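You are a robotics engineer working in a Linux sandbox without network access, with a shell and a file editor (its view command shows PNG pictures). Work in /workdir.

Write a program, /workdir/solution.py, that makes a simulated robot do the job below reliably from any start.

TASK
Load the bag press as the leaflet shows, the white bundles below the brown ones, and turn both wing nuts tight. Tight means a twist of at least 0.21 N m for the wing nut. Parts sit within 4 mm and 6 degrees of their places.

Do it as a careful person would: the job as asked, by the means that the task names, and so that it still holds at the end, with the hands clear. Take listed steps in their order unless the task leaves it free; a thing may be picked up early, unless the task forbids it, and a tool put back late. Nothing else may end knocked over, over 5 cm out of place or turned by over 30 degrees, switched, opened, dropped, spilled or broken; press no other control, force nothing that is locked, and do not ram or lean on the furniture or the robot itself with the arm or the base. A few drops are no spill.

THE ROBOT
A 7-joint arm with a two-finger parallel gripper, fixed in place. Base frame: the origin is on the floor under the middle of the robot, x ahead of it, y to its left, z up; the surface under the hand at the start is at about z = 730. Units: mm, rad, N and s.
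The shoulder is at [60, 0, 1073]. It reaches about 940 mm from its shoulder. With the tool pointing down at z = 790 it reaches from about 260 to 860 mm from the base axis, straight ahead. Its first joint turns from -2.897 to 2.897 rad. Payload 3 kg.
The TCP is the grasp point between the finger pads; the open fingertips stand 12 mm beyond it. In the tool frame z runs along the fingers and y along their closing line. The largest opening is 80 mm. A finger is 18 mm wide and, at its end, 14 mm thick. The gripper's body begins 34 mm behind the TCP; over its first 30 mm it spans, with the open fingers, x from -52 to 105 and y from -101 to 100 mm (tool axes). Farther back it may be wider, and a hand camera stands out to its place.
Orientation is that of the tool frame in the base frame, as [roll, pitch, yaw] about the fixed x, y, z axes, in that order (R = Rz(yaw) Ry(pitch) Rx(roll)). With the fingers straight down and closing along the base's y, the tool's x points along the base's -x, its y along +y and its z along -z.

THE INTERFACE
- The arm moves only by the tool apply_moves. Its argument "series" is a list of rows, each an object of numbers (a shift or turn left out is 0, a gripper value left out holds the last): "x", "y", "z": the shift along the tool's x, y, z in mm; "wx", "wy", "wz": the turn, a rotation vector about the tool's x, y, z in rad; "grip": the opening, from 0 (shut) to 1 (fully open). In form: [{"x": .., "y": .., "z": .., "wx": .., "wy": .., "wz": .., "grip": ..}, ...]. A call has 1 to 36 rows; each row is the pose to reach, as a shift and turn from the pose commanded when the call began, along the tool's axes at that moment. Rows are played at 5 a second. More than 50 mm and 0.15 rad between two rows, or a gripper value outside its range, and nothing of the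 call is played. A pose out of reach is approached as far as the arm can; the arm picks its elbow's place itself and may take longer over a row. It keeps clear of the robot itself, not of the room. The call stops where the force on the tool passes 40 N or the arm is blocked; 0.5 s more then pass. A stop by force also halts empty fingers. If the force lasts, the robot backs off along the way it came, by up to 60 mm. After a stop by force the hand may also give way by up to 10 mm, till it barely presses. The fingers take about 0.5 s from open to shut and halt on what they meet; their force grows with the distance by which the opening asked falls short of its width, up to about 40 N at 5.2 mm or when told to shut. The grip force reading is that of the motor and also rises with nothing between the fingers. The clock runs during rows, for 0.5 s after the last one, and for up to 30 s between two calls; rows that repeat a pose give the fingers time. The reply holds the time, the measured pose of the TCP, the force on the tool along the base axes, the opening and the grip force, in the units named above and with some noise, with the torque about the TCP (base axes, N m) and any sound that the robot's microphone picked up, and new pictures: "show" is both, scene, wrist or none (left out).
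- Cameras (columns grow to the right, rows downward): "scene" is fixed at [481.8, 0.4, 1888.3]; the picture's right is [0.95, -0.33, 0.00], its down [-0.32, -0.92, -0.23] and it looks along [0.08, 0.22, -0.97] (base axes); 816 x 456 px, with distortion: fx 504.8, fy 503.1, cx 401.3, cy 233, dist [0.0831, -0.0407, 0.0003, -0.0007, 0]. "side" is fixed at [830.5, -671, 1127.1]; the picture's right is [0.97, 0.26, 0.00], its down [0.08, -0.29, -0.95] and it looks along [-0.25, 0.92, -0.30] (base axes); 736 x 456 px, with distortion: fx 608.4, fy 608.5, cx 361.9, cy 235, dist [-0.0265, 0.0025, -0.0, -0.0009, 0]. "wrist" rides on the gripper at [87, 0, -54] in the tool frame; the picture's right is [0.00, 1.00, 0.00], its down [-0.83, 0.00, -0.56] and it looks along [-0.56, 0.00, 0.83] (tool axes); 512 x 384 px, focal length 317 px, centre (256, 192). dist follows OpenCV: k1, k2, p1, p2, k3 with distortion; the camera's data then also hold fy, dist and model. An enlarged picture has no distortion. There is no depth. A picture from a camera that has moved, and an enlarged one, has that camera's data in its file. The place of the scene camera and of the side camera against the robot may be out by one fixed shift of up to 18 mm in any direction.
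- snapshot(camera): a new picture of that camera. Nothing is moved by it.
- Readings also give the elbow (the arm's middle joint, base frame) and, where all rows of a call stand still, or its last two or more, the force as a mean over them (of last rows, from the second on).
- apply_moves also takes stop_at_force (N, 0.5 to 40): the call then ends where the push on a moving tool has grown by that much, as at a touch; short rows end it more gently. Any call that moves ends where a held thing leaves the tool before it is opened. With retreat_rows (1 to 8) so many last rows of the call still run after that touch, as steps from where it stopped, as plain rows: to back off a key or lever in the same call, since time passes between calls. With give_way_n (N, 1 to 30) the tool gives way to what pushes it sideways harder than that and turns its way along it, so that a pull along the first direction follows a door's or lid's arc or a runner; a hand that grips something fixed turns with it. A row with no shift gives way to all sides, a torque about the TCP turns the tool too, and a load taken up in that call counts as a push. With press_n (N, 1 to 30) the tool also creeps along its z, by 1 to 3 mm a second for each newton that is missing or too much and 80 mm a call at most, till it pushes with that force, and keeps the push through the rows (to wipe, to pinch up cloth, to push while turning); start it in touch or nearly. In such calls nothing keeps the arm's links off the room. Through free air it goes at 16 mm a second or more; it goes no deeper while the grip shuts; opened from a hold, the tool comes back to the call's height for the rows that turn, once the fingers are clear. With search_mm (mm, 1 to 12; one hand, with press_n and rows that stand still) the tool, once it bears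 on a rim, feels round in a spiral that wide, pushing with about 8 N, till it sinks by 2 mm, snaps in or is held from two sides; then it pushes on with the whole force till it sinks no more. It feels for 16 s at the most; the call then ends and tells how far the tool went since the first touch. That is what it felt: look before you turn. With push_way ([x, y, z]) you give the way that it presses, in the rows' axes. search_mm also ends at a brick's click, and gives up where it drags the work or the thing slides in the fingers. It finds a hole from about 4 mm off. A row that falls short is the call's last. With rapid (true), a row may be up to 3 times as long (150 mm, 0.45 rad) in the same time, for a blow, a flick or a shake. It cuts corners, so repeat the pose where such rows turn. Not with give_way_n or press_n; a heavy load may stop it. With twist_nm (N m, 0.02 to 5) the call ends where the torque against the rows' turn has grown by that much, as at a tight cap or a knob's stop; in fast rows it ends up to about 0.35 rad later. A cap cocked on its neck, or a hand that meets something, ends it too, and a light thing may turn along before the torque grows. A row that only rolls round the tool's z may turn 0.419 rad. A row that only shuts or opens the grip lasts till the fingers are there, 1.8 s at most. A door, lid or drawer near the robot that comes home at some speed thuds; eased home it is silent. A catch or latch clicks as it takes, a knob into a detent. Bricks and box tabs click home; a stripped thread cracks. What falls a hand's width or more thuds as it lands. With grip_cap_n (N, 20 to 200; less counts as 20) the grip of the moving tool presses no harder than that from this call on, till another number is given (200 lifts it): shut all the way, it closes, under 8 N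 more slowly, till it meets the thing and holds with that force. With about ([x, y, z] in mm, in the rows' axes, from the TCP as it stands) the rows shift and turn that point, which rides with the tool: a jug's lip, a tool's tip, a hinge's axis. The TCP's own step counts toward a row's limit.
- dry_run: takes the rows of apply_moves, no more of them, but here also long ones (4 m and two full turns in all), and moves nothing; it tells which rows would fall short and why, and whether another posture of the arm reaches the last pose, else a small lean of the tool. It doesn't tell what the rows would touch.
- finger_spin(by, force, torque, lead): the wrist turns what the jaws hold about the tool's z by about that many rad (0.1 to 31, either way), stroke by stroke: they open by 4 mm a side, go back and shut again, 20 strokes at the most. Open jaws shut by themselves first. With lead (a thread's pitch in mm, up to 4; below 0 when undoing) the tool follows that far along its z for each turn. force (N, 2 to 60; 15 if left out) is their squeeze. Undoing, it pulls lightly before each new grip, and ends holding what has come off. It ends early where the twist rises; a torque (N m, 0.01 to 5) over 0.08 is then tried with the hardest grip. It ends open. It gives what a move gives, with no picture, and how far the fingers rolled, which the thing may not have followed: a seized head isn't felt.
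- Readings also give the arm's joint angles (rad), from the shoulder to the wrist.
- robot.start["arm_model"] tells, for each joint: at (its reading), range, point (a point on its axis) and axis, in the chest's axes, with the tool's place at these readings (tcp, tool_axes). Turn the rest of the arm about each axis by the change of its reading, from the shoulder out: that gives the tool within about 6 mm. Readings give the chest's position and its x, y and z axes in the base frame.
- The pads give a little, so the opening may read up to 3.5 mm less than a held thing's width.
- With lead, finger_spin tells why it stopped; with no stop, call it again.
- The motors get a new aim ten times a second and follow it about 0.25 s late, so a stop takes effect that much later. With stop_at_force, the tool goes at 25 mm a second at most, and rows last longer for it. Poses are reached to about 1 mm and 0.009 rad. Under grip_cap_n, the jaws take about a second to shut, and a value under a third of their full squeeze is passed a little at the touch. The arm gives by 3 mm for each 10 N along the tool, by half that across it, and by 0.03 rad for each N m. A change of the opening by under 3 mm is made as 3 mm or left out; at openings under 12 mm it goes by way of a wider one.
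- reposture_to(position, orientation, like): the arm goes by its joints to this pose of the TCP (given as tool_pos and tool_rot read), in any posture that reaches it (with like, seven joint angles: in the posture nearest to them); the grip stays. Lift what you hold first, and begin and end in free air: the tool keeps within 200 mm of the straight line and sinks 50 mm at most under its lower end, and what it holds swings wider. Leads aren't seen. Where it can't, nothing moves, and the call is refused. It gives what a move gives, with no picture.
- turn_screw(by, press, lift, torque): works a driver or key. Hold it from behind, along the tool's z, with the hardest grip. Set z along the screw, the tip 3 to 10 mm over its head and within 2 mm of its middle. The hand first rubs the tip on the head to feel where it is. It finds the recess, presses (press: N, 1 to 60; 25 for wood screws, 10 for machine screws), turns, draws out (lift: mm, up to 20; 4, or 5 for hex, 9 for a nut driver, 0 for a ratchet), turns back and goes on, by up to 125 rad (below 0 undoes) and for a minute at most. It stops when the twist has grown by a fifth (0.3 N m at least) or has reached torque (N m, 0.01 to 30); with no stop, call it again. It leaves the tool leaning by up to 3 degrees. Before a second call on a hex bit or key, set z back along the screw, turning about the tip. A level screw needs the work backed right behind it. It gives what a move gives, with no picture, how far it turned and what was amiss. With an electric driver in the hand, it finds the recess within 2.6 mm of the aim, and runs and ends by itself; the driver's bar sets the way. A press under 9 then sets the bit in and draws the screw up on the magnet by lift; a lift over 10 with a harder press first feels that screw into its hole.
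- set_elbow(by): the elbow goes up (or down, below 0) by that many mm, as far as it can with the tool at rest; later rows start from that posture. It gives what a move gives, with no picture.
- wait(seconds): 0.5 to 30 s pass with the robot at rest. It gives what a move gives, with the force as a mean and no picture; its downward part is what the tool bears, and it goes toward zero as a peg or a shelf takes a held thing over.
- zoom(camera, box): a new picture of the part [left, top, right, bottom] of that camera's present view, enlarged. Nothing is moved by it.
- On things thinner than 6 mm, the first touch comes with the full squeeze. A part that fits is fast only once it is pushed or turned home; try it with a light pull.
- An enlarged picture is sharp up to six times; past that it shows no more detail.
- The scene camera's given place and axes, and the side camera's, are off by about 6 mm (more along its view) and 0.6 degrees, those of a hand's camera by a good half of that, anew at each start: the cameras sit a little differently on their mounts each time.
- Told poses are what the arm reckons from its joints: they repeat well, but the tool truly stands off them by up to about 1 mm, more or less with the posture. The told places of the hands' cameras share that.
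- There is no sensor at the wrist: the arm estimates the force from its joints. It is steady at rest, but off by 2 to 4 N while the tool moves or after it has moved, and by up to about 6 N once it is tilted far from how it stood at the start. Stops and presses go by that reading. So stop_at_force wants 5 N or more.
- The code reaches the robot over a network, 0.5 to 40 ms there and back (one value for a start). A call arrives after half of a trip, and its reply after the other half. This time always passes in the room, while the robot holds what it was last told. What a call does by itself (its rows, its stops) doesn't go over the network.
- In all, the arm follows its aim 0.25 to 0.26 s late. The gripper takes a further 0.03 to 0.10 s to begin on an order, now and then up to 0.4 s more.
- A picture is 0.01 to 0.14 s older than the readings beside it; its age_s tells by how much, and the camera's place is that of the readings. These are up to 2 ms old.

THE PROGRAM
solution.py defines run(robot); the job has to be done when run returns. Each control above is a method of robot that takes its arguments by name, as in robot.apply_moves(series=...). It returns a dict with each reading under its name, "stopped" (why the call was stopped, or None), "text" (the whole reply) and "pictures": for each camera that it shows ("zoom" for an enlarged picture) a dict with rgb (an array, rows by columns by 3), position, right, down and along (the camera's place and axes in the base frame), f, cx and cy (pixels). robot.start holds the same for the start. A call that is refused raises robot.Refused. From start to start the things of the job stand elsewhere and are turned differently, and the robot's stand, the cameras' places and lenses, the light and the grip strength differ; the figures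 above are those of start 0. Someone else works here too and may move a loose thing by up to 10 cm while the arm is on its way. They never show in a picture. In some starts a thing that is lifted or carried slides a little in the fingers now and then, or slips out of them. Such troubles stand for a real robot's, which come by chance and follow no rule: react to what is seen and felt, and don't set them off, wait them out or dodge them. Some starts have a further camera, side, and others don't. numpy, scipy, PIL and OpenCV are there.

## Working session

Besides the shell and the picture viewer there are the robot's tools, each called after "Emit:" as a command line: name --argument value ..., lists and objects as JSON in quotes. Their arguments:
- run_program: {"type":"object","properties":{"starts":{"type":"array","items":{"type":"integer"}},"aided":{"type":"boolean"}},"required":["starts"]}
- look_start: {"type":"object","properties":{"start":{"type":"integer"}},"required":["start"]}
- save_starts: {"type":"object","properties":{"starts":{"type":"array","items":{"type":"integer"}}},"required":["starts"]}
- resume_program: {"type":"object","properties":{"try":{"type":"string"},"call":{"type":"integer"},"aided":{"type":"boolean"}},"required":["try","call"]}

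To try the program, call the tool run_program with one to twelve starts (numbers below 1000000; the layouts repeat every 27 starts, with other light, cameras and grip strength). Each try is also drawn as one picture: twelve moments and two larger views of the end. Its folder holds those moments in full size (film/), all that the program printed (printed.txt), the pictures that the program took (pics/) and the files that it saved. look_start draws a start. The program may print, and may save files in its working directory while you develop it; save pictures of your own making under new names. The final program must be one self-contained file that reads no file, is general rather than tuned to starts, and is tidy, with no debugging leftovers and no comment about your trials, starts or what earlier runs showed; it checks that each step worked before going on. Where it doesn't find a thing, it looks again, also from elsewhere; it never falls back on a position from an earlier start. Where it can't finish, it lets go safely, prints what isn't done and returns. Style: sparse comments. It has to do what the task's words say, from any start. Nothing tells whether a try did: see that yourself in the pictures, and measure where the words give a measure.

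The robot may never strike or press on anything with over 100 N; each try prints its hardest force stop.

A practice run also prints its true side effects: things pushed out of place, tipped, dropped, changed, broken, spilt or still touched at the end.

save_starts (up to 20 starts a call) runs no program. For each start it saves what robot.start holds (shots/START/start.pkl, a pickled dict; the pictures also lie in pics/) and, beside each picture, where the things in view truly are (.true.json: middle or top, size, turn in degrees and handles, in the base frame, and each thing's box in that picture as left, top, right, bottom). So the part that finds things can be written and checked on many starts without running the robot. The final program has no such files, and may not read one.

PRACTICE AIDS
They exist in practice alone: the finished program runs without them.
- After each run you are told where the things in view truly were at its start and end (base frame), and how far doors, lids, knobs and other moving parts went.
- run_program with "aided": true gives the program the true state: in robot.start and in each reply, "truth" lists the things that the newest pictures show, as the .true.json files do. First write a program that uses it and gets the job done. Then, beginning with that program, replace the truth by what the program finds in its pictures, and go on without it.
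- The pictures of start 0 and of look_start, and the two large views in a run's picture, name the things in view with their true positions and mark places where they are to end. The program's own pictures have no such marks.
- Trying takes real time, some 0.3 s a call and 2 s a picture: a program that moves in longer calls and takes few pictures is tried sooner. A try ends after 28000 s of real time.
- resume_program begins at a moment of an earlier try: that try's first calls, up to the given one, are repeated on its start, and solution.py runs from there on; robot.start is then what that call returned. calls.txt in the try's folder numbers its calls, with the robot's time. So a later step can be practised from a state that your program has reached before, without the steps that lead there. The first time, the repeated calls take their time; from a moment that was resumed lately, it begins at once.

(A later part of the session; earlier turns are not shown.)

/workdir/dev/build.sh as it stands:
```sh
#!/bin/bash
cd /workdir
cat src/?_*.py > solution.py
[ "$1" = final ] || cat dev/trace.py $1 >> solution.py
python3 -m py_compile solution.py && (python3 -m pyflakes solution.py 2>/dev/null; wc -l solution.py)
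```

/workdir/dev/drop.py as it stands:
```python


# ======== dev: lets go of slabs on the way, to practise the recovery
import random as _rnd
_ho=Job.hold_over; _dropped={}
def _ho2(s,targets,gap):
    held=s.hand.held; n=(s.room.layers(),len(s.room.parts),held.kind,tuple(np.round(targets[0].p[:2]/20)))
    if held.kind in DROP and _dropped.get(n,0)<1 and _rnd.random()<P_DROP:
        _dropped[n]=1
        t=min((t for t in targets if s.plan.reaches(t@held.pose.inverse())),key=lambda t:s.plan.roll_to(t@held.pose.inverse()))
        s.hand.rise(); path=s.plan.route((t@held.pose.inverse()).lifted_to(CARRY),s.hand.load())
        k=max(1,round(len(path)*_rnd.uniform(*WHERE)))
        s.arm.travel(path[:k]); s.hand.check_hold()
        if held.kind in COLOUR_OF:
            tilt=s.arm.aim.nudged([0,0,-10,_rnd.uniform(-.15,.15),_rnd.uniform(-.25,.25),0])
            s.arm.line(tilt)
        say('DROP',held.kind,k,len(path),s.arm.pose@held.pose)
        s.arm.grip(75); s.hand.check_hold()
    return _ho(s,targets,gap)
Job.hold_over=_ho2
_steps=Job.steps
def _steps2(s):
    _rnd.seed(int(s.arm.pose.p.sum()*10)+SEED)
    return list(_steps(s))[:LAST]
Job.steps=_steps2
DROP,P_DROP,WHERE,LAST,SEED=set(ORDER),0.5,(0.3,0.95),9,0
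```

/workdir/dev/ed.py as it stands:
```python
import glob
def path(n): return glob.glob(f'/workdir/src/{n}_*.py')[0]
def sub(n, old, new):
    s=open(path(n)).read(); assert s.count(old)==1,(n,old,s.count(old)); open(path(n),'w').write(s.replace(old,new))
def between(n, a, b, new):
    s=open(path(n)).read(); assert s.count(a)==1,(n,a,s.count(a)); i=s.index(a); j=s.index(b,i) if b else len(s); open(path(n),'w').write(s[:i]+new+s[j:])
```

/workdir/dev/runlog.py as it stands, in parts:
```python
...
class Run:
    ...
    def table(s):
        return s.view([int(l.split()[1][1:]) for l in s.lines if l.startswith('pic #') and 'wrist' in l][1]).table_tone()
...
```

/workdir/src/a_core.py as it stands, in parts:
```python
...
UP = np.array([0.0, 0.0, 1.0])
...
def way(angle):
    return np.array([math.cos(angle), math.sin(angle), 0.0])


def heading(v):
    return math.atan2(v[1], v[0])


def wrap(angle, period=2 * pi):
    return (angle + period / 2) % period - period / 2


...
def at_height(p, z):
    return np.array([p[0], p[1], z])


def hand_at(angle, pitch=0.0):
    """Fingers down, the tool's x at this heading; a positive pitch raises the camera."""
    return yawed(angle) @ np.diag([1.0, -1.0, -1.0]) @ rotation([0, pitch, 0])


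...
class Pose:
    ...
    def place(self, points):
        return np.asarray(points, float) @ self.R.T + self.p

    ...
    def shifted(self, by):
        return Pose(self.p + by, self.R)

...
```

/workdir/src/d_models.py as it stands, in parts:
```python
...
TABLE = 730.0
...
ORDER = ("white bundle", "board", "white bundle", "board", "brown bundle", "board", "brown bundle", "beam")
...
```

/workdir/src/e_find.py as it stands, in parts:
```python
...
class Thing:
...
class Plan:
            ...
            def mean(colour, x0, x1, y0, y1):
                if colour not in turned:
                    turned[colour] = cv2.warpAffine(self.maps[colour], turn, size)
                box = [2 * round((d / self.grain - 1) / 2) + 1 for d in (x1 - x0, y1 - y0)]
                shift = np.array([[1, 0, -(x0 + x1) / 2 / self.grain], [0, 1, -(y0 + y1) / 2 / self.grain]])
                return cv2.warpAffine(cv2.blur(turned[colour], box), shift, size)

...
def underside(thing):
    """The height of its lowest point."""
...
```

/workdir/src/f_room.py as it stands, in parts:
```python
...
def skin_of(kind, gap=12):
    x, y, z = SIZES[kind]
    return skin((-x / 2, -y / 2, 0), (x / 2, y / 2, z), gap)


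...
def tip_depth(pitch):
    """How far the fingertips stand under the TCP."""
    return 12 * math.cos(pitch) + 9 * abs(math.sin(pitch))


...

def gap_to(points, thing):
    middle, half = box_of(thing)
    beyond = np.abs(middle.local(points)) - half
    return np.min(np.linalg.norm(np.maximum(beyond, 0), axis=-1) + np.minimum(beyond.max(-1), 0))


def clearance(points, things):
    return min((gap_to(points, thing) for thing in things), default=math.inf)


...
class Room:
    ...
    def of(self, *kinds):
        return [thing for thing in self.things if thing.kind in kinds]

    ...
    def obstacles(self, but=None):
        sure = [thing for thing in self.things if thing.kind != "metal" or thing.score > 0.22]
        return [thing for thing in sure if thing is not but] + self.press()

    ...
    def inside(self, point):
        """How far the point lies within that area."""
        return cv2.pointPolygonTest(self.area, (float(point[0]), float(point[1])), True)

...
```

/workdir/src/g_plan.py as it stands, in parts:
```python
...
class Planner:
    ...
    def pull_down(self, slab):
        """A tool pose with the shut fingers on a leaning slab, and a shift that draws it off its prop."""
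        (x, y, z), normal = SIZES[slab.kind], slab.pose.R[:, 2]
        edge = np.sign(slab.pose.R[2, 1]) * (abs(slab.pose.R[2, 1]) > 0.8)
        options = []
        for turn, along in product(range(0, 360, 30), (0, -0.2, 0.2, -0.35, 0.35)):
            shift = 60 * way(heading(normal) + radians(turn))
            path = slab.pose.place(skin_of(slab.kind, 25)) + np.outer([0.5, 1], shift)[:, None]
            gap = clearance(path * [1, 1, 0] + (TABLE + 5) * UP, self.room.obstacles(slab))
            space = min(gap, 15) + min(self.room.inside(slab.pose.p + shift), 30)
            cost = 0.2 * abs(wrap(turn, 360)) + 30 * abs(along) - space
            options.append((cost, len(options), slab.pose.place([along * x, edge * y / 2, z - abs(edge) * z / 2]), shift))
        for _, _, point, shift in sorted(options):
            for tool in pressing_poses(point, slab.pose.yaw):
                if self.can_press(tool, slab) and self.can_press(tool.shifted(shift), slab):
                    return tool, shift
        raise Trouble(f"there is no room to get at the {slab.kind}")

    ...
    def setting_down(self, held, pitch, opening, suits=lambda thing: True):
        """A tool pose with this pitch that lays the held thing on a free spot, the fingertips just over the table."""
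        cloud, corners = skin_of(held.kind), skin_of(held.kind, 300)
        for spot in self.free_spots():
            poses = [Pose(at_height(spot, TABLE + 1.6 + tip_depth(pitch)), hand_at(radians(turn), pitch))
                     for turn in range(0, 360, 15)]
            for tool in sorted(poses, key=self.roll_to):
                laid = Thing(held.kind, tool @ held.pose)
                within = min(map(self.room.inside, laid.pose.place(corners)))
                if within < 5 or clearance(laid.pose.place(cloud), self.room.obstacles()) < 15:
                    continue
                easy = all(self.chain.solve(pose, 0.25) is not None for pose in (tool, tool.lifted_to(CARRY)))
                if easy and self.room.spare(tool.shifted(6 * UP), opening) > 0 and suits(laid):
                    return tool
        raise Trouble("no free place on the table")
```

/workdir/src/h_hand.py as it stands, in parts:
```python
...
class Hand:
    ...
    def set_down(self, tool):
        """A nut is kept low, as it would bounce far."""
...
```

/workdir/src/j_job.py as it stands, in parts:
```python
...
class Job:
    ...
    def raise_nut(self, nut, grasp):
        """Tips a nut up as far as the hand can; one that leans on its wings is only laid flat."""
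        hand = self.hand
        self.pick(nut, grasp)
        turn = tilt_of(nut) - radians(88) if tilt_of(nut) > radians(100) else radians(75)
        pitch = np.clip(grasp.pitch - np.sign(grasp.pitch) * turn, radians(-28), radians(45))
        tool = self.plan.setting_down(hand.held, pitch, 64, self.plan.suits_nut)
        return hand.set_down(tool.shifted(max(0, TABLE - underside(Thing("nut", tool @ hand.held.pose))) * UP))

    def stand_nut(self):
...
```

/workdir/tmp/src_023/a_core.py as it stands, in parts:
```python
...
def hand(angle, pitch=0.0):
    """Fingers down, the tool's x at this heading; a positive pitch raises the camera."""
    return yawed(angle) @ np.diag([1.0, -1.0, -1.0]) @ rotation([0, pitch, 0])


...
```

Emit:
run_program --starts '[47,61,62,63,64,65,66,67]' --aided true

```text
start 47: the program ran to its end; ended at 1078 s after 653 calls; force stops 0; side effects: none; picture: runs/039_start47/film.png
truly, at the start (base frame, mm): press bed middle [414.0, 337.0, 801.0], turned -40.0 degrees; white bag bundle middle [157.0, 487.0, 738.0], turned 41.0 degrees; press board middle [549.0, 192.0, 735.0], turned 38.0 degrees; white bag bundle middle [338.0, 220.0, 738.0], turned -52.0 degrees; press board middle [632.0, 148.0, 735.0], turned 45.0 degrees; brown bag bundle middle [209.0, 417.0, 738.0], turned 51.0 degrees; press board middle [730.0, 110.0, 735.0], turned -142.0 degrees; brown bag bundle middle [56.0, 622.0, 738.0], turned 142.0 degrees; press beam middle [576.0, 440.0, 741.0], turned -46.0 degrees; washer middle [271.0, 585.0, 748.0], turned -39.0 degrees; washer middle [314.0, 551.0, 748.0], turned -39.0 degrees; wing nut middle [240.0, 637.0, 747.0], turned 31.0 degrees; wing nut middle [363.0, 634.0, 739.0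], turned 7.0 degrees
truly, at the end (base frame, mm): press bed middle [414.0, 337.0, 801.0], turned -40.0 degrees; white bag bundle middle [288.0, 455.0, 754.0], turned 20.0 degrees; press board middle [549.0, 192.0, 735.0], turned 38.0 degrees; white bag bundle middle [415.0, 337.0, 752.0], turned -40.0 degrees; press board middle [413.0, 337.0, 765.0], turned 140.0 degrees; brown bag bundle middle [208.0, 418.0, 738.0], turned 51.0 degrees; press board middle [730.0, 110.0, 735.0], turned -142.0 degrees; brown bag bundle middle [56.0, 622.0, 738.0], turned 142.0 degrees; press beam middle [576.0, 440.0, 741.0], turned -46.0 degrees; washer middle [271.0, 585.0, 748.0], turned -39.0 degrees; washer middle [314.0, 551.0, 748.0], turned -39.0 degrees; wing nut middle [240.0, 637.0, 747.0], turned 31.0 degrees; wing nut middle [363.0, 634.0, 739.0], turned 7.0 degrees
Stopped at layer 3 (white bundle): no free place on the table. Not done: layer 3 (white bundle), layer 4 (board), layer 5 (brown bundle), layer 6 (board), layer 7 (brown bundle), layer 8 (beam).
calls 652 troubles: lay_slab the white bundle slipped out | lay_slab the white bundle slipped out | move_slab no free place on the table | move_slab no free place on the table | move_slab no free place on the table | move_slab no free place on the table | move_slab no free place on the table | move_slab no free place on the table | move_slab no free place on the table | move_slab no free place on the table | move_slab no free place on the table | move_slab no free place on the table | move_slab no free place on the

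start 61: the program ran to its end; ended at 913 s after 563 calls; force stops 0; side effects: none; picture: runs/039_start61/film.png
truly, at the start (base frame, mm): press bed middle [543.0, -53.0, 801.0], turned -83.0 degrees; white bag bundle middle [459.0, 240.0, 738.0], turned 1.0 degrees; press board middle [511.0, -251.0, 735.0], turned 2.0 degrees; white bag bundle middle [403.0, -46.0, 738.0], turned 96.0 degrees; press board middle [485.0, -334.0, 735.0], turned 1.0 degrees; brown bag bundle middle [486.0, 163.0, 738.0], turned -3.0 degrees; press board middle [602.0, -463.0, 735.0], turned 174.0 degrees; brown bag bundle middle [428.0, 320.0, 738.0], turned 4.0 degrees; press beam middle [665.0, -13.0, 741.0], turned 87.0 degrees; washer middle [637.0, 238.0, 748.0], turned -95.0 degrees; washer middle [632.0, 183.0, 748.0], turned -95.0 degrees; wing nut middle [548.0, 391.0, 739.0], turned -92.0 degrees; wing nut middle [389.0, 408.0, 739.0], turned 41.0 degrees; washer rest middle [638.0, 258.0, 738.0], turned -95.0 degrees
truly, at the end (base frame, mm): press bed middle [543.0, -53.0, 801.0], turned -83.0 degrees; white bag bundle middle [459.0, 240.0, 738.0], turned 1.0 degrees; press board middle [511.0, -251.0, 735.0], turned 2.0 degrees; white bag bundle middle [516.0, -52.0, 752.0], turned 97.0 degrees; press board middle [485.0, -334.0, 735.0], turned 1.0 degrees; brown bag bundle middle [486.0, 163.0, 738.0], turned -3.0 degrees; press board middle [602.0, -463.0, 735.0], turned 174.0 degrees; brown bag bundle middle [428.0, 320.0, 738.0], turned 4.0 degrees; press beam middle [665.0, -13.0, 741.0], turned 87.0 degrees; washer middle [637.0, 238.0, 748.0], turned -95.0 degrees; washer middle [632.0, 183.0, 748.0], turned -95.0 degrees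; wing nut middle [548.0, 391.0, 739.0], turned -92.0 degrees; wing nut middle [389.0, 408.0, 739.0], turned 41.0 degrees
Stopped at layer 1 (white bundle): no free place on the table. Not done: layer 1 (white bundle), layer 2 (board), layer 3 (white bundle), layer 4 (board), layer 5 (brown bundle), layer 6 (board), layer 7 (brown bundle), layer 8 (beam).
calls 562 troubles: lay_slab the white bundle slipped out | move_slab no free place on the table | move_slab no free place on the table | move_slab no free place on the table | move_slab no free place on the table | move_slab no free place on the table | move_slab no free place on the table | move_slab no free place on the table | move_slab no free place on the table | move_slab no free place on the table | move_slab no free place on the table | move_slab no free place on the table

start 62: the program ran to its end; ended at 921 s after 550 calls; force stops 0; side effects: none; picture: runs/039_start62/film.png
truly, at the start (base frame, mm): press bed middle [403.0, 346.0, 801.0], turned -53.0 degrees; white bag bundle middle [137.0, 476.0, 738.0], turned 57.0 degrees; press board middle [529.0, 165.0, 735.0], turned 41.0 degrees; white bag bundle middle [292.0, 284.0, 738.0], turned -36.0 degrees; press board middle [686.0, 161.0, 735.0], turned 45.0 degrees; brown bag bundle middle [216.0, 428.0, 738.0], turned 46.0 degrees; press board middle [682.0, 33.0, 735.0], turned 53.0 degrees; brown bag bundle middle [63.0, 680.0, 738.0], turned -86.0 degrees; press beam middle [527.0, 453.0, 741.0], turned -34.0 degrees; washer middle [272.0, 583.0, 748.0], turned -45.0 degrees; washer middle [311.0, 544.0, 748.0], turned -45.0 degrees; wing nut middle [382.0, 542.0, 739.0], turned 132.0 degrees; wing nut middle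 [343.0, 729.0, 739.0], turned -107.0 degrees; washer rest middle [258.0, 598.0, 738.0], turned -45.0 degrees
truly, at the end (base frame, mm): press bed middle [403.0, 346.0, 801.0], turned -53.0 degrees; white bag bundle middle [137.0, 476.0, 738.0], turned 57.0 degrees; press board middle [529.0, 165.0, 735.0], turned 41.0 degrees; white bag bundle middle [373.0, 328.0, 752.0], turned -46.0 degrees; press board middle [686.0, 161.0, 735.0], turned 45.0 degrees; brown bag bundle middle [216.0, 428.0, 738.0], turned 46.0 degrees; press board middle [682.0, 33.0, 735.0], turned 53.0 degrees; brown bag bundle middle [63.0, 680.0, 738.0], turned -86.0 degrees; press beam middle [527.0, 453.0, 741.0], turned -34.0 degrees; washer middle [272.0, 583.0, 748.0], turned -45.0 degrees; washer middle [311.0, 544.0, 748.0], turned -45.0 degrees; wing nut middle [382.0, 542.0, 739.0], turned 132.0 degrees; wing nut middle [343.0, 729.0, 739.0], turned -107.0 degrees
Stopped at layer 1 (white bundle): no free place on the table. Not done: layer 1 (white bundle), layer 2 (board), layer 3 (white bundle), layer 4 (board), layer 5 (brown bundle), layer 6 (board), layer 7 (brown bundle), layer 8 (beam).
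calls 549 troubles: lay_slab the white bundle slipped out | move_slab no free place on the table | move_slab no free place on the table | move_slab no free place on the table | move_slab no free place on the table | move_slab no free place on the table | move_slab no free place on the table | move_slab no free place on the table | move_slab no free place on the table | move_slab no free place on the table | move_slab no free place on the table | move_slab no free place on the table

start 63: the program ran to its end; ended at 832 s after 487 calls; force stops 0; side effects: none; picture: runs/039_start63/film.png
truly, at the start (base frame, mm): press bed middle [449.0, 385.0, 801.0], turned -40.0 degrees; white bag bundle middle [154.0, 588.0, 738.0], turned -39.0 degrees; press board middle [626.0, 267.0, 735.0], turned 47.0 degrees; white bag bundle middle [356.0, 319.0, 738.0], turned 126.0 degrees; press board middle [694.0, 183.0, 735.0], turned 36.0 degrees; brown bag bundle middle [249.0, 491.0, 738.0], turned 43.0 degrees; press board middle [849.0, 118.0, 735.0], turned 64.0 degrees; brown bag bundle middle [127.0, 751.0, 738.0], turned -55.0 degrees; press beam middle [574.0, 542.0, 741.0], turned -47.0 degrees; washer middle [343.0, 654.0, 748.0], turned -45.0 degrees; washer middle [382.0, 615.0, 748.0], turned -45.0 degrees; wing nut middle [419.0, 643.0, 739.0], turned 22.0 degrees; wing nut middle [413.0, 733.0, 739.0], turned 62.0 degrees
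truly, at the end (base frame, mm): press bed middle [449.0, 385.0, 801.0], turned -40.0 degrees; white bag bundle middle [154.0, 588.0, 738.0], turned -39.0 degrees; press board middle [554.0, 474.0, 735.0], turned 141.0 degrees; white bag bundle middle [446.0, 384.0, 752.0], turned 138.0 degrees; press board middle [694.0, 183.0, 735.0], turned 36.0 degrees; brown bag bundle middle [249.0, 491.0, 738.0], turned 43.0 degrees; press board middle [849.0, 118.0, 735.0], turned 64.0 degrees; brown bag bundle middle [127.0, 751.0, 738.0], turned -55.0 degrees; press beam middle [576.0, 544.0, 741.0], turned -45.0 degrees; washer middle [343.0, 654.0, 748.0], turned -45.0 degrees; washer middle [382.0, 615.0, 748.0], turned -45.0 degrees; wing nut middle [419.0, 643.0, 739.0], turned 22.0 degrees; wing nut middle [413.0, 733.0, 739.0], turned 62.0 degrees
Stopped at layer 2 (board): no free place on the table. Not done: layer 2 (board), layer 3 (white bundle), layer 4 (board), layer 5 (brown bundle), layer 6 (board), layer 7 (brown bundle), layer 8 (beam).
calls 486 troubles: lay_slab the board slipped out | after_fall the white bundle has been shifted | move_slab no free place on the table | move_slab no free place on the table | move_slab no free place on the table | move_slab no free place on the table | move_slab no free place on the table | move_slab no free place on the table | move_slab no free place on the table | after_fall the white bundle has been shifted | move_slab no free place on the table | move_slab no free place on the table

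start 64: the program ran to its end; ended at 2941 s after 1605 calls; force stops 1, the hardest at 40 N; side effects: bp beam was dropped, not set down; bp bundle2 was dropped, not set down; bp board0 was dropped, not set down; bp bundle3 was dropped, not set down; bp bundle1 was dropped, not set down; picture: runs/039_start64/film.png
truly, at the start (base frame, mm): press bed middle [488.0, 410.0, 801.0], turned -49.0 degrees; white bag bundle middle [269.0, 600.0, 738.0], turned 44.0 degrees; press board middle [659.0, 289.0, 735.0], turned 42.0 degrees; white bag bundle middle [375.0, 355.0, 738.0], turned 136.0 degrees; press board middle [675.0, 194.0, 735.0], turned 45.0 degrees; brown bag bundle middle [257.0, 478.0, 738.0], turned 47.0 degrees; press board middle [769.0, 23.0, 735.0], turned -77.0 degrees; brown bag bundle middle [98.0, 640.0, 738.0], turned -95.0 degrees; press beam middle [567.0, 496.0, 741.0], turned -47.0 degrees; washer middle [401.0, 690.0, 748.0], turned -51.0 degrees; washer middle [435.0, 647.0, 748.0], turned -51.0 degrees; wing nut middle [232.0, 701.0, 739.0], turned 175.0 degrees; wing nut middle [581.0, 600.0, 739.0], turned 67.0 degrees; washer rest middle [388.0, 706.0, 738.0], turned -51.0 degrees
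truly, at the end (base frame, mm): press bed middle [488.0, 410.0, 801.0], turned -49.0 degrees; white bag bundle middle [487.0, 410.0, 778.0], turned -49.0 degrees; press board middle [488.0, 409.0, 817.0], turned -49.0 degrees; white bag bundle middle [488.0, 410.0, 752.0], turned 131.0 degrees; press board middle [488.0, 411.0, 765.0], turned 131.0 degrees; brown bag bundle middle [485.0, 407.0, 804.0], turned -51.0 degrees; press board middle [488.0, 409.0, 791.0], turned -50.0 degrees; brown bag bundle middle [480.0, 403.0, 830.0], turned -38.0 degrees; press beam middle [573.0, 449.0, 741.0], turned -55.0 degrees; washer middle [401.0, 690.0, 748.0], turned -51.0 degrees; washer middle [435.0, 647.0, 748.0], turned -51.0 degrees; wing nut middle [232.0, 701.0, 739.0], turned 175.0 degrees; wing nut middle [581.0, 600.0, 739.0], turned 67.0 degrees
Stopped at layer 8 (beam): no free place on the table. Not done: layer 8 (beam).
calls 1604 troubles: lay_slab the white bundle slipped out | lay_slab the white bundle slipped out | lay_slab the board slipped out | check the board isn't where it was | lay_slab the board slipped out | move_slab the board slipped out | lay_slab the board doesn't go down | lay_slab the board doesn't go down | set_down row 14: the held thing left the tool | lay_slab the brown bundle slipped out | move_slab no free place on the table | clear_fallen the fallen board can't be laid flat | lay_slab the board slipped out

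start 65: the program ran to its end; ended at 863 s after 517 calls; force stops 0; side effects: none; picture: runs/039_start65/film.png
truly, at the start (base frame, mm): press bed middle [676.0, -27.0, 801.0], turned -96.0 degrees; white bag bundle middle [840.0, 232.0, 738.0], turned 92.0 degrees; press board middle [706.0, -258.0, 735.0], turned -1.0 degrees; white bag bundle middle [555.0, 34.0, 738.0], turned -103.0 degrees; press board middle [665.0, -340.0, 735.0], turned 0.0 degrees; brown bag bundle middle [601.0, 230.0, 738.0], turned 11.0 degrees; press board middle [646.0, -519.0, 735.0], turned -76.0 degrees; brown bag bundle middle [617.0, 346.0, 738.0], turned 4.0 degrees; press beam middle [804.0, -62.0, 741.0], turned -93.0 degrees; washer middle [754.0, 240.0, 748.0], turned -87.0 degrees; washer middle [757.0, 185.0, 748.0], turned -87.0 degrees; wing nut middle [583.0, 426.0, 739.0], turned 119.0 degrees; wing nut middle [820.0, 425.0, 739.0], turned 134.0 degrees; washer rest middle [753.0, 260.0, 738.0], turned -87.0 degrees
truly, at the end (base frame, mm): press bed middle [676.0, -27.0, 801.0], turned -96.0 degrees; white bag bundle middle [840.0, 232.0, 738.0], turned 92.0 degrees; press board middle [706.0, -258.0, 735.0], turned -1.0 degrees; white bag bundle middle [655.0, -13.0, 752.0], turned -97.0 degrees; press board middle [665.0, -340.0, 735.0], turned 0.0 degrees; brown bag bundle middle [601.0, 230.0, 738.0], turned 11.0 degrees; press board middle [646.0, -519.0, 735.0], turned -76.0 degrees; brown bag bundle middle [617.0, 346.0, 738.0], turned 4.0 degrees; press beam middle [804.0, -62.0, 741.0], turned -93.0 degrees; washer middle [754.0, 240.0, 748.0], turned -87.0 degrees; washer middle [757.0, 185.0, 748.0], turned -87.0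 degrees; wing nut middle [583.0, 426.0, 739.0], turned 119.0 degrees; wing nut middle [820.0, 425.0, 739.0], turned 134.0 degrees
Stopped at layer 1 (white bundle): no free place on the table. Not done: layer 1 (white bundle), layer 2 (board), layer 3 (white bundle), layer 4 (board), layer 5 (brown bundle), layer 6 (board), layer 7 (brown bundle), layer 8 (beam).
calls 516 troubles: lay_slab the white bundle slipped out | move_slab no free place on the table | move_slab no free place on the table | move_slab no free place on the table | move_slab no free place on the table | move_slab no free place on the table | move_slab no free place on the table | move_slab no free place on the table | move_slab no free place on the table | move_slab no free place on the table | move_slab no free place on the table | move_slab no free place on the table

start 66: the program ran to its end; ended at 1364 s after 782 calls; force stops 0; side effects: bp board0 was dropped, not set down; bp bundle0 was dropped, not set down; bp bundle1 was dropped, not set down; picture: runs/039_start66/film.png
truly, at the start (base frame, mm): press bed middle [535.0, 412.0, 801.0], turned -44.0 degrees; white bag bundle middle [550.0, 701.0, 738.0], turned -9.0 degrees; press board middle [637.0, 233.0, 735.0], turned 43.0 degrees; white bag bundle middle [400.0, 345.0, 738.0], turned 122.0 degrees; press board middle [704.0, 170.0, 735.0], turned 42.0 degrees; brown bag bundle middle [339.0, 483.0, 738.0], turned 42.0 degrees; press board middle [822.0, 30.0, 735.0], turned 5.0 degrees; brown bag bundle middle [171.0, 641.0, 738.0], turned 43.0 degrees; press beam middle [652.0, 478.0, 741.0], turned -43.0 degrees; washer middle [429.0, 639.0, 748.0], turned -45.0 degrees; washer middle [467.0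, 600.0, 748.0], turned -45.0 degrees; wing nut middle [309.0, 606.0, 739.0], turned 85.0 degrees; wing nut middle [227.0, 496.0, 739.0], turned 143.0 degrees
truly, at the end (base frame, mm): press bed middle [535.0, 412.0, 801.0], turned -44.0 degrees; white bag bundle middle [436.0, 581.0, 751.0], turned -24.0 degrees; press board middle [536.0, 412.0, 765.0], turned -44.0 degrees; white bag bundle middle [536.0, 412.0, 752.0], turned 136.0 degrees; press board middle [704.0, 170.0, 735.0], turned 42.0 degrees; brown bag bundle middle [339.0, 483.0, 738.0], turned 42.0 degrees; press board middle [822.0, 30.0, 735.0], turned 5.0 degrees; brown bag bundle middle [171.0, 641.0, 738.0], turned 43.0 degrees; press beam middle [652.0, 478.0, 741.0], turned -43.0 degrees; washer middle [430.0, 640.0, 748.0], turned -45.0 degrees; washer middle [470.0, 603.0, 748.0], turned -44.0 degrees; wing nut middle [309.0, 606.0, 739.0], turned 85.0 degrees; wing nut middle [227.0, 496.0, 739.0], turned 143.0 degrees
Stopped at layer 3 (white bundle): no free place on the table. Not done: layer 3 (white bundle), layer 4 (board), layer 5 (brown bundle), layer 6 (board), layer 7 (brown bundle), layer 8 (beam).
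calls 781 troubles: lay_slab the white bundle slipped out | lay_slab the board slipped out | lay_slab the white bundle slipped out | move_slab no free place on the table | move_slab no free place on the table | move_slab no free place on the table | move_slab no free place on the table | move_slab no free place on the table | move_slab no free place on the table | move_slab no free place on the table | move_slab no free place on the table | move_slab no free place on the table | move_slab no free place on the table

start 67: the program ran to its end; ended at 1123 s after 632 calls; force stops 0; side effects: none; picture: runs/039_start67/film.png
truly, at the start (base frame, mm): press bed middle [402.0, 498.0, 801.0], turned -40.0 degrees; white bag bundle middle [135.0, 611.0, 738.0], turned 47.0 degrees; press board middle [558.0, 340.0, 735.0], turned 40.0 degrees; white bag bundle middle [357.0, 371.0, 738.0], turned 133.0 degrees; press board middle [603.0, 259.0, 735.0], turned 45.0 degrees; brown bag bundle middle [193.0, 552.0, 738.0], turned 49.0 degrees; press board middle [808.0, 234.0, 735.0], turned -94.0 degrees; brown bag bundle middle [-10.0, 771.0, 738.0], turned 0.0 degrees; press beam middle [522.0, 583.0, 741.0], turned -61.0 degrees; washer middle [272.0, 725.0, 748.0], turned -45.0 degrees; washer middle [311.0, 686.0, 748.0], turned -45.0 degrees; wing nut middle [383.0, 736.0, 739.0], turned -138.0 degrees; wing nut middle [38.0, 631.0, 739.0], turned 109.0 degrees; washer rest middle [258.0, 739.0, 738.0], turned -45.0 degrees
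truly, at the end (base frame, mm): press bed middle [402.0, 498.0, 801.0], turned -40.0 degrees; white bag bundle middle [135.0, 611.0, 738.0], turned 47.0 degrees; press board middle [558.0, 340.0, 735.0], turned 40.0 degrees; white bag bundle middle [400.0, 497.0, 752.0], turned 140.0 degrees; press board middle [437.0, 469.0, 765.0], turned 82.0 degrees; brown bag bundle middle [193.0, 552.0, 738.0], turned 49.0 degrees; press board middle [808.0, 234.0, 735.0], turned -94.0 degrees; brown bag bundle middle [-10.0, 771.0, 738.0], turned 0.0 degrees; press beam middle [522.0, 583.0, 741.0], turned -61.0 degrees; washer middle [272.0, 725.0, 748.0], turned -45.0 degrees; washer middle [311.0, 686.0, 748.0], turned -45.0 degrees; wing nut middle [383.0, 736.0, 739.0], turned -138.0 degrees; wing nut middle [38.0, 631.0, 739.0], turned 109.0 degrees
Stopped at layer 2 (board): no free place on the table. Not done: layer 2 (board), layer 3 (white bundle), layer 4 (board), layer 5 (brown bundle), layer 6 (board), layer 7 (brown bundle), layer 8 (beam).
calls 631 troubles: lay_slab the white bundle slipped out | lay_slab the board slipped out | move_slab no free place on the table | move_slab no free place on the table | move_slab no free place on the table | move_slab no free place on the table | move_slab no free place on the table | move_slab no free place on the table | pull_down the fingers found nothing to press on | move_slab the board slipped out | move_slab no free place on the table | move_slab no free place on the table | move_slab no free place on the
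```

```bash
cd /workdir; python3 - <<'EOF'
exec(open('/workdir/dev/ed.py').read())
sub('g','''            poses = [Pose(at_height(spot, TABLE + 1.6 + tip_depth(pitch)), hand_at(radians(turn), pitch))
                     for turn in range(0, 360, 15)]
''','''            poses = [Pose(at_height(spot, z), hand_at(radians(turn), pitch)) for turn in range(0, 360, 15)]
''')
sub('g','''        """A tool pose with this pitch that lays the held thing on a free spot, the fingertips just over the table."""
        cloud, corners = skin_of(held.kind), skin_of(held.kind, 300)
''','''        """A tool pose with this pitch that lays the held thing on a free spot."""
        cloud, corners = skin_of(held.kind), skin_of(held.kind, 300)
        hanging = Thing(held.kind, Pose(0 * UP, hand_at(0, pitch)) @ held.pose)
        z = TABLE + max(1.6 + tip_depth(pitch), -underside(hanging))
''')
sub('j','''        tool = self.plan.setting_down(hand.held, pitch, 64, self.plan.suits_nut)
        return hand.set_down(tool.shifted(max(0, TABLE - underside(Thing("nut", tool @ hand.held.pose))) * UP))
''','''        return hand.set_down(self.plan.setting_down(hand.held, pitch, 64, self.plan.suits_nut))
''')
EOF
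dev/lg 039_start64 '!!|DROP|STOP|< fallen|pull_down|> drag|> move_slab|> set_down|\. truth' 170 | head -70
```

```text
DROP white bundle 1 3 <410.7 377.8 924.8 134.3/-9.0/-5.8>
!! lay_slab the white bundle slipped out
. truth [269.0, 600.0, 738.0] yaw 44.0 tilt 0 [410.0, 378.0, 738.0] yaw 136.0 tilt 0
> drag white bundle<410.5 377.3 730.0 135.4>0.78 <410.5 377.3 758.0 h135.4/0.0> [[-8.4, -8.5, 0.0] [-16.8, -17.1, 0.0]] #89
!! lay_slab the white bundle slipped out
. truth [269.0, 600.0, 738.0] yaw 44.0 tilt 0 [488.0, 410.0, 752.0] yaw 131.0 tilt 0
STOP #159 stopped in row 4: the held thing left the tool; the commanded pose is now the measured one
!! lay_slab the board slipped out
. truth [659.0, 289.0, 735.0] yaw 42.0 tilt 0 [679.0, 194.0, 735.0] yaw 47.0 tilt 0 [769.0, 23.0, 735.0] yaw -77.0 tilt 0
!! check the board isn't where it was
> drag board<582.0 253.2 730.0 42.3>0.94 <582.0 253.2 752.0 h-107.7/0.0> [[-8.9, -8.1, 0.0] [-17.8, -16.2, 0.0]] #284
DROP board 7 12 <546.6 338.1 928.7 -10.6/-9.8/-0.3>
!! lay_slab the board slipped out
. truth [574.0, 363.0, 785.0] yaw 4.0 tilt 157 [488.0, 410.0, 765.0] yaw 131.0 tilt 0 [769.0, 23.0, 735.0] yaw -77.0 tilt 0
< fallen_slab board<572.1 363.9 780.1 4.2/21.0/10.3>0.87
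> move_slab board<572.1 363.9 780.1 4.2/21.0/10.3>0.87 G<614.3 364.6 778.2 h4.2/-21.0>68 #330
STOP #341 stopped in row 4: the held thing left the tool; the commanded pose is now the measured one
!! move_slab the board slipped out
. truth [617.0, 382.0, 771.0] yaw -17.0 tilt 160 [488.0, 410.0, 765.0] yaw 131.0 tilt 0 [769.0, 23.0, 735.0] yaw -77.0 tilt 0
!! lay_slab the board doesn't go down
> set_down <772.8 3.8 743.5 h103.1/0.0> #393
!! lay_slab the board doesn't go down
> set_down <772.0 3.5 743.5 h103.1/0.0> #436
STOP #438 stopped in row 14: the held thing left the tool; the commanded pose is now the measured one
!! set_down stopped in row 14: the held thing left the tool; the commanded pose is now the measured one
. truth [621.0, 372.0, 748.0] yaw -48.0 tilt 150 [488.0, 410.0, 765.0] yaw 131.0 tilt 0 [770.0, 47.0, 735.0] yaw -73.0 tilt 0
DROP brown bundle 6 13 <360.6 459.7 920.0 2.3/-3.2/-4.5>
!! lay_slab the brown bundle slipped out
. truth [380.0, 435.0, 747.0] yaw -44.0 tilt 15 [98.0, 640.0, 738.0] yaw -95.0 tilt 0
< fallen_slab brown bundle<381.3 436.5 737.6 -43.5/-1.5/14.3>0.76
> move_slab brown bundle<381.3 436.5 737.6 -43.5/-1.5/14.3>0.76 G<334.0 474.5 755.6 h-49.8/24.7>68 #542
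!! move_slab no free place on the table
> set_down <334.0 474.5 755.6 h-49.8/24.7> #552
. truth [376.0, 427.0, 738.0] yaw -50.0 tilt 0 [98.0, 640.0, 738.0] yaw -95.0 tilt 0
> drag brown bundle<376.8 426.6 730.0 129.4>0.72 <378.6 429.1 760.7 h-125.6/-25.0> [[-9.3, -7.6, 0.0] [-18.5, -15.2, 0.0] [-27.8, -22.9, 0.0] [-37.1, -30.5, 0.0] +1] #577
> drag brown bundle<332.3 389.3 730.0 131.2>0.71 <332.3 389.3 758.0 h-168.8/0.0> [[-9.0, -7.9, 0.0]] #587
. truth [621.0, 372.0, 748.0] yaw -48.0 tilt 150 [488.0, 411.0, 765.0] yaw 131.0 tilt 0 [489.0, 410.0, 791.0] yaw -49.0 tilt 0
< fallen_slab board<622.2 373.6 744.4 -47.5/0.3/29.6>0.84
> pull_down <651.1 334.8 767.5 h-47.5/-25.0> [-43.9, -40.9, 0.0] #718
. truth [618.0, 370.0, 748.0] yaw -49.0 tilt 151 [488.0, 411.0, 765.0] yaw 131.0 tilt 0 [489.0, 410.0, 791.0] yaw -49.0 tilt 0
< fallen_slab board<619.5 371.7 743.6 130.9/-0.3/-28.5>0.84
> pull_down <647.4 332.2 766.7 h-49.1/-25.0> [-44.9, -39.8, 0.0] #759
. truth [619.0, 368.0, 748.0] yaw -49.0 tilt 151 [488.0, 410.0, 765.0] yaw 131.0 tilt 0 [489.0, 410.0, 791.0] yaw -49.0 tilt 0
< fallen_slab board<620.2 370.2 743.3 130.9/-0.3/-28.1>0.84
> pull_down <648.1 330.7 766.5 h-49.1/-25.0> [-45.0, -39.7, 0.0] #800
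. truth [619.0, 368.0, 747.0] yaw -49.0 tilt 152 [488.0, 410.0, 765.0] yaw 131.0 tilt 0 [489.0, 410.0, 791.0] yaw -49.0 tilt 0
< fallen_slab board<620.4 370.0 742.8 130.9/-0.3/-27.4>0.84
> pull_down <648.5 330.6 766.1 h-49.1/-25.0> [-45.0, -39.7, 0.0] #841
. truth [619.0, 368.0, 747.0] yaw -49.0 tilt 153 [488.0, 410.0, 765.0] yaw 131.0 tilt 0 [489.0, 410.0, 791.0] yaw -49.0 tilt 0
< fallen_slab board<620.8 370.2 742.4 131.0/-0.3/-26.2>0.82
> pull_down <649.1 330.9 765.7 h-49.0/-25.0> [-44.8, -39.9, 0.0] #882
!! clear_fallen the fallen board can't be laid flat
> move_slab board<620.2 367.5 730.0 130.8>0.90 G<659.4 322.1 746.1 h130.8/24.0>68 #925
> set_down <682.2 188.2 746.2 h165.0/24.0> #935
DROP board 3 6 <564.2 317.3 926.3 147.9/-9.5/-2.8>
!! lay_slab the board slipped out
. truth [573.0, 232.0, 735.0] yaw -23.0 tilt 0 [488.0, 411.0, 765.0] yaw 131.0 tilt 0 [489.0, 410.0, 791.0] yaw -49.0 tilt 0
> drag board<572.6 232.6 730.0 157.0>0.93 <572.6 232.6 752.0 h-98.0/0.0> [[-4.7, -11.0, 0.0]] #984
DROP brown bundle 9 12 <411.9 485.5 924.8 120.2/11.4/5.4>
!! lay_slab the brown bundle slipped out
. truth [488.0, 410.0, 804.0] yaw -50.0 tilt 0 [302.0, 429.0, 738.0] yaw -64.0 tilt 0
> drag brown bundle<302.8 428.3 730.0 116.6>0.68 <302.8 428.3 758.0 h161.6/0.0> [[-10.7, -5.4, 0.0] [-21.5, -10.7, 0.0]] #1054
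DROP brown bundle 3 6 <382.6 424.8 923.8 124.0/6.2/0.5>
!! lay_slab the brown bundle slipped out
. truth [488.0, 410.0, 804.0] yaw -50.0 tilt 0 [378.0, 418.0, 738.0] yaw -45.0 tilt 0
> drag brown bundle<378.2 417.4 730.0 134.9>0.74 <380.4 419.5 760.7 h-135.1/-25.0> [[-8.5, -8.5, 0.0] [-17.0, -16.9, 0.0] [-25.5, -25.4, 0.0] [-34.0, -33.9, 0.0] +1] #109
> drag beam<576.6 504.4 730.0 135.4>0.89 <576.6 504.4 764.0 h30.4/0.0> [[-8.4, -8.5, 0.0] [-8.3, -25.5, 0.0] [0.2, -33.9, 0.0] [8.8, -42.4, 0.0] +5] #1136
STOP #1159 stopped in row 4: the held thing left the tool; the commanded pose is now the measured one
!! hold_over the beam slipped out
. truth [648.0, 457.0, 741.0] yaw -42.0 tilt 0
```

```bash
cd /workdir; python3 - <<'EOF'
exec(open('/workdir/dev/ed.py').read())
between('g','        options = []\n        for turn, along in product(range(0, 360, 30)','        for _, _, point, shift in sorted','''        footprint = slab.pose.place(skin_of(slab.kind)) * [1, 1, 0] + (TABLE + 5) * UP
        options = []
        for turn, along in product(range(0, 360, 30), (0, -0.2, 0.2, -0.35, 0.35)):
            shift = 60 * way(heading(normal) + radians(turn))
            path = footprint + np.outer([0.25, 1], shift)[:, None]
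            blocked = sum((gaps_to(path, thing) < 0).mean() * (1 if thing in self.room.of(*ORDER) else 3)
                          for thing in self.room.obstacles(slab))
            cost = 200 * blocked + 0.1 * abs(wrap(turn, 360)) + 30 * abs(along)
            cost -= min(self.room.inside(slab.pose.p + shift), 30)
            point = slab.pose.place([along * x, edge * y / 2, z - abs(edge) * z / 2])
            options.append((cost, len(options), point, shift))
''')
sub('f','''def gap_to(points, thing):''','''def gaps_to(points, thing):''')
sub('f','''    return np.min(np.linalg.norm(np.maximum(beyond, 0), axis=-1) + np.minimum(beyond.max(-1), 0))''','''    return np.linalg.norm(np.maximum(beyond, 0), axis=-1) + np.minimum(beyond.max(-1), 0)''')
sub('f','min((gap_to(points, thing) for','min((gaps_to(points, thing).min() for')
EOF
grep -n "gap_to" src/* dev/*.py; dev/lg 039_start67 '!!|DROP|STOP|< fallen|pull_down|> drag|> move_slab|\. truth' 170 | head -16;  dev/build.sh dev/drop.py
```

```text
dev/t_p3.py:12:            b=g.tool.place(BODY); worst=min(room.obstacles(),key=lambda t:gap_to(b,t))
DROP white bundle 1 4 <372.1 401.3 917.7 133.8/9.9/-5.5>
!! lay_slab the white bundle slipped out
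. truth [135.0, 611.0, 738.0] yaw 47.0 tilt 0 [373.0, 400.0, 738.0] yaw 133.0 tilt 0
> drag white bundle<373.5 399.4 730.0 132.3>0.68 <373.5 399.4 758.0 h147.3/0.0> [[-8.9, -8.1, 0.0]] #108
DROP board 10 13 <459.5 452.2 918.8 118.3/-9.2/-3.7>
!! lay_slab the board slipped out
. truth [558.0, 340.0, 735.0] yaw 40.0 tilt 0 [435.0, 444.0, 765.0] yaw 83.0 tilt 180 [808.0, 234.0, 735.0] yaw -94.0 tilt 0
< fallen_slab board<434.9 443.4 759.3 -97.0/-0.0/0.3>0.93
> move_slab board<434.9 443.4 759.3 -97.0/-0.0/0.3>0.93 G<439.6 483.1 779.4 h82.9/-24.0>68 #185
!! move_slab no free place on the table
. truth [558.0, 340.0, 735.0] yaw 40.0 tilt 0 [435.0, 444.0, 765.0] yaw 83.0 tilt 180 [808.0, 234.0, 735.0] yaw -94.0 tilt 0
< fallen_slab board<435.0 443.6 759.5 83.0/0.1/-0.4>0.95
> move_slab board<435.0 443.6 759.5 83.0/0.1/-0.4>0.95 G<439.8 483.3 779.6 h82.8/-24.1>68 #230
!! move_slab no free place on the table
. truth [558.0, 340.0, 735.0] yaw 40.0 tilt 0 [435.0, 444.0, 765.0] yaw 83.0 tilt 180 [808.0, 234.0, 735.0] yaw -94.0 tilt 0
< fallen_slab board<434.4 444.0 759.5 -97.0/-0.1/0.5>0.93
2333 solution.py
```

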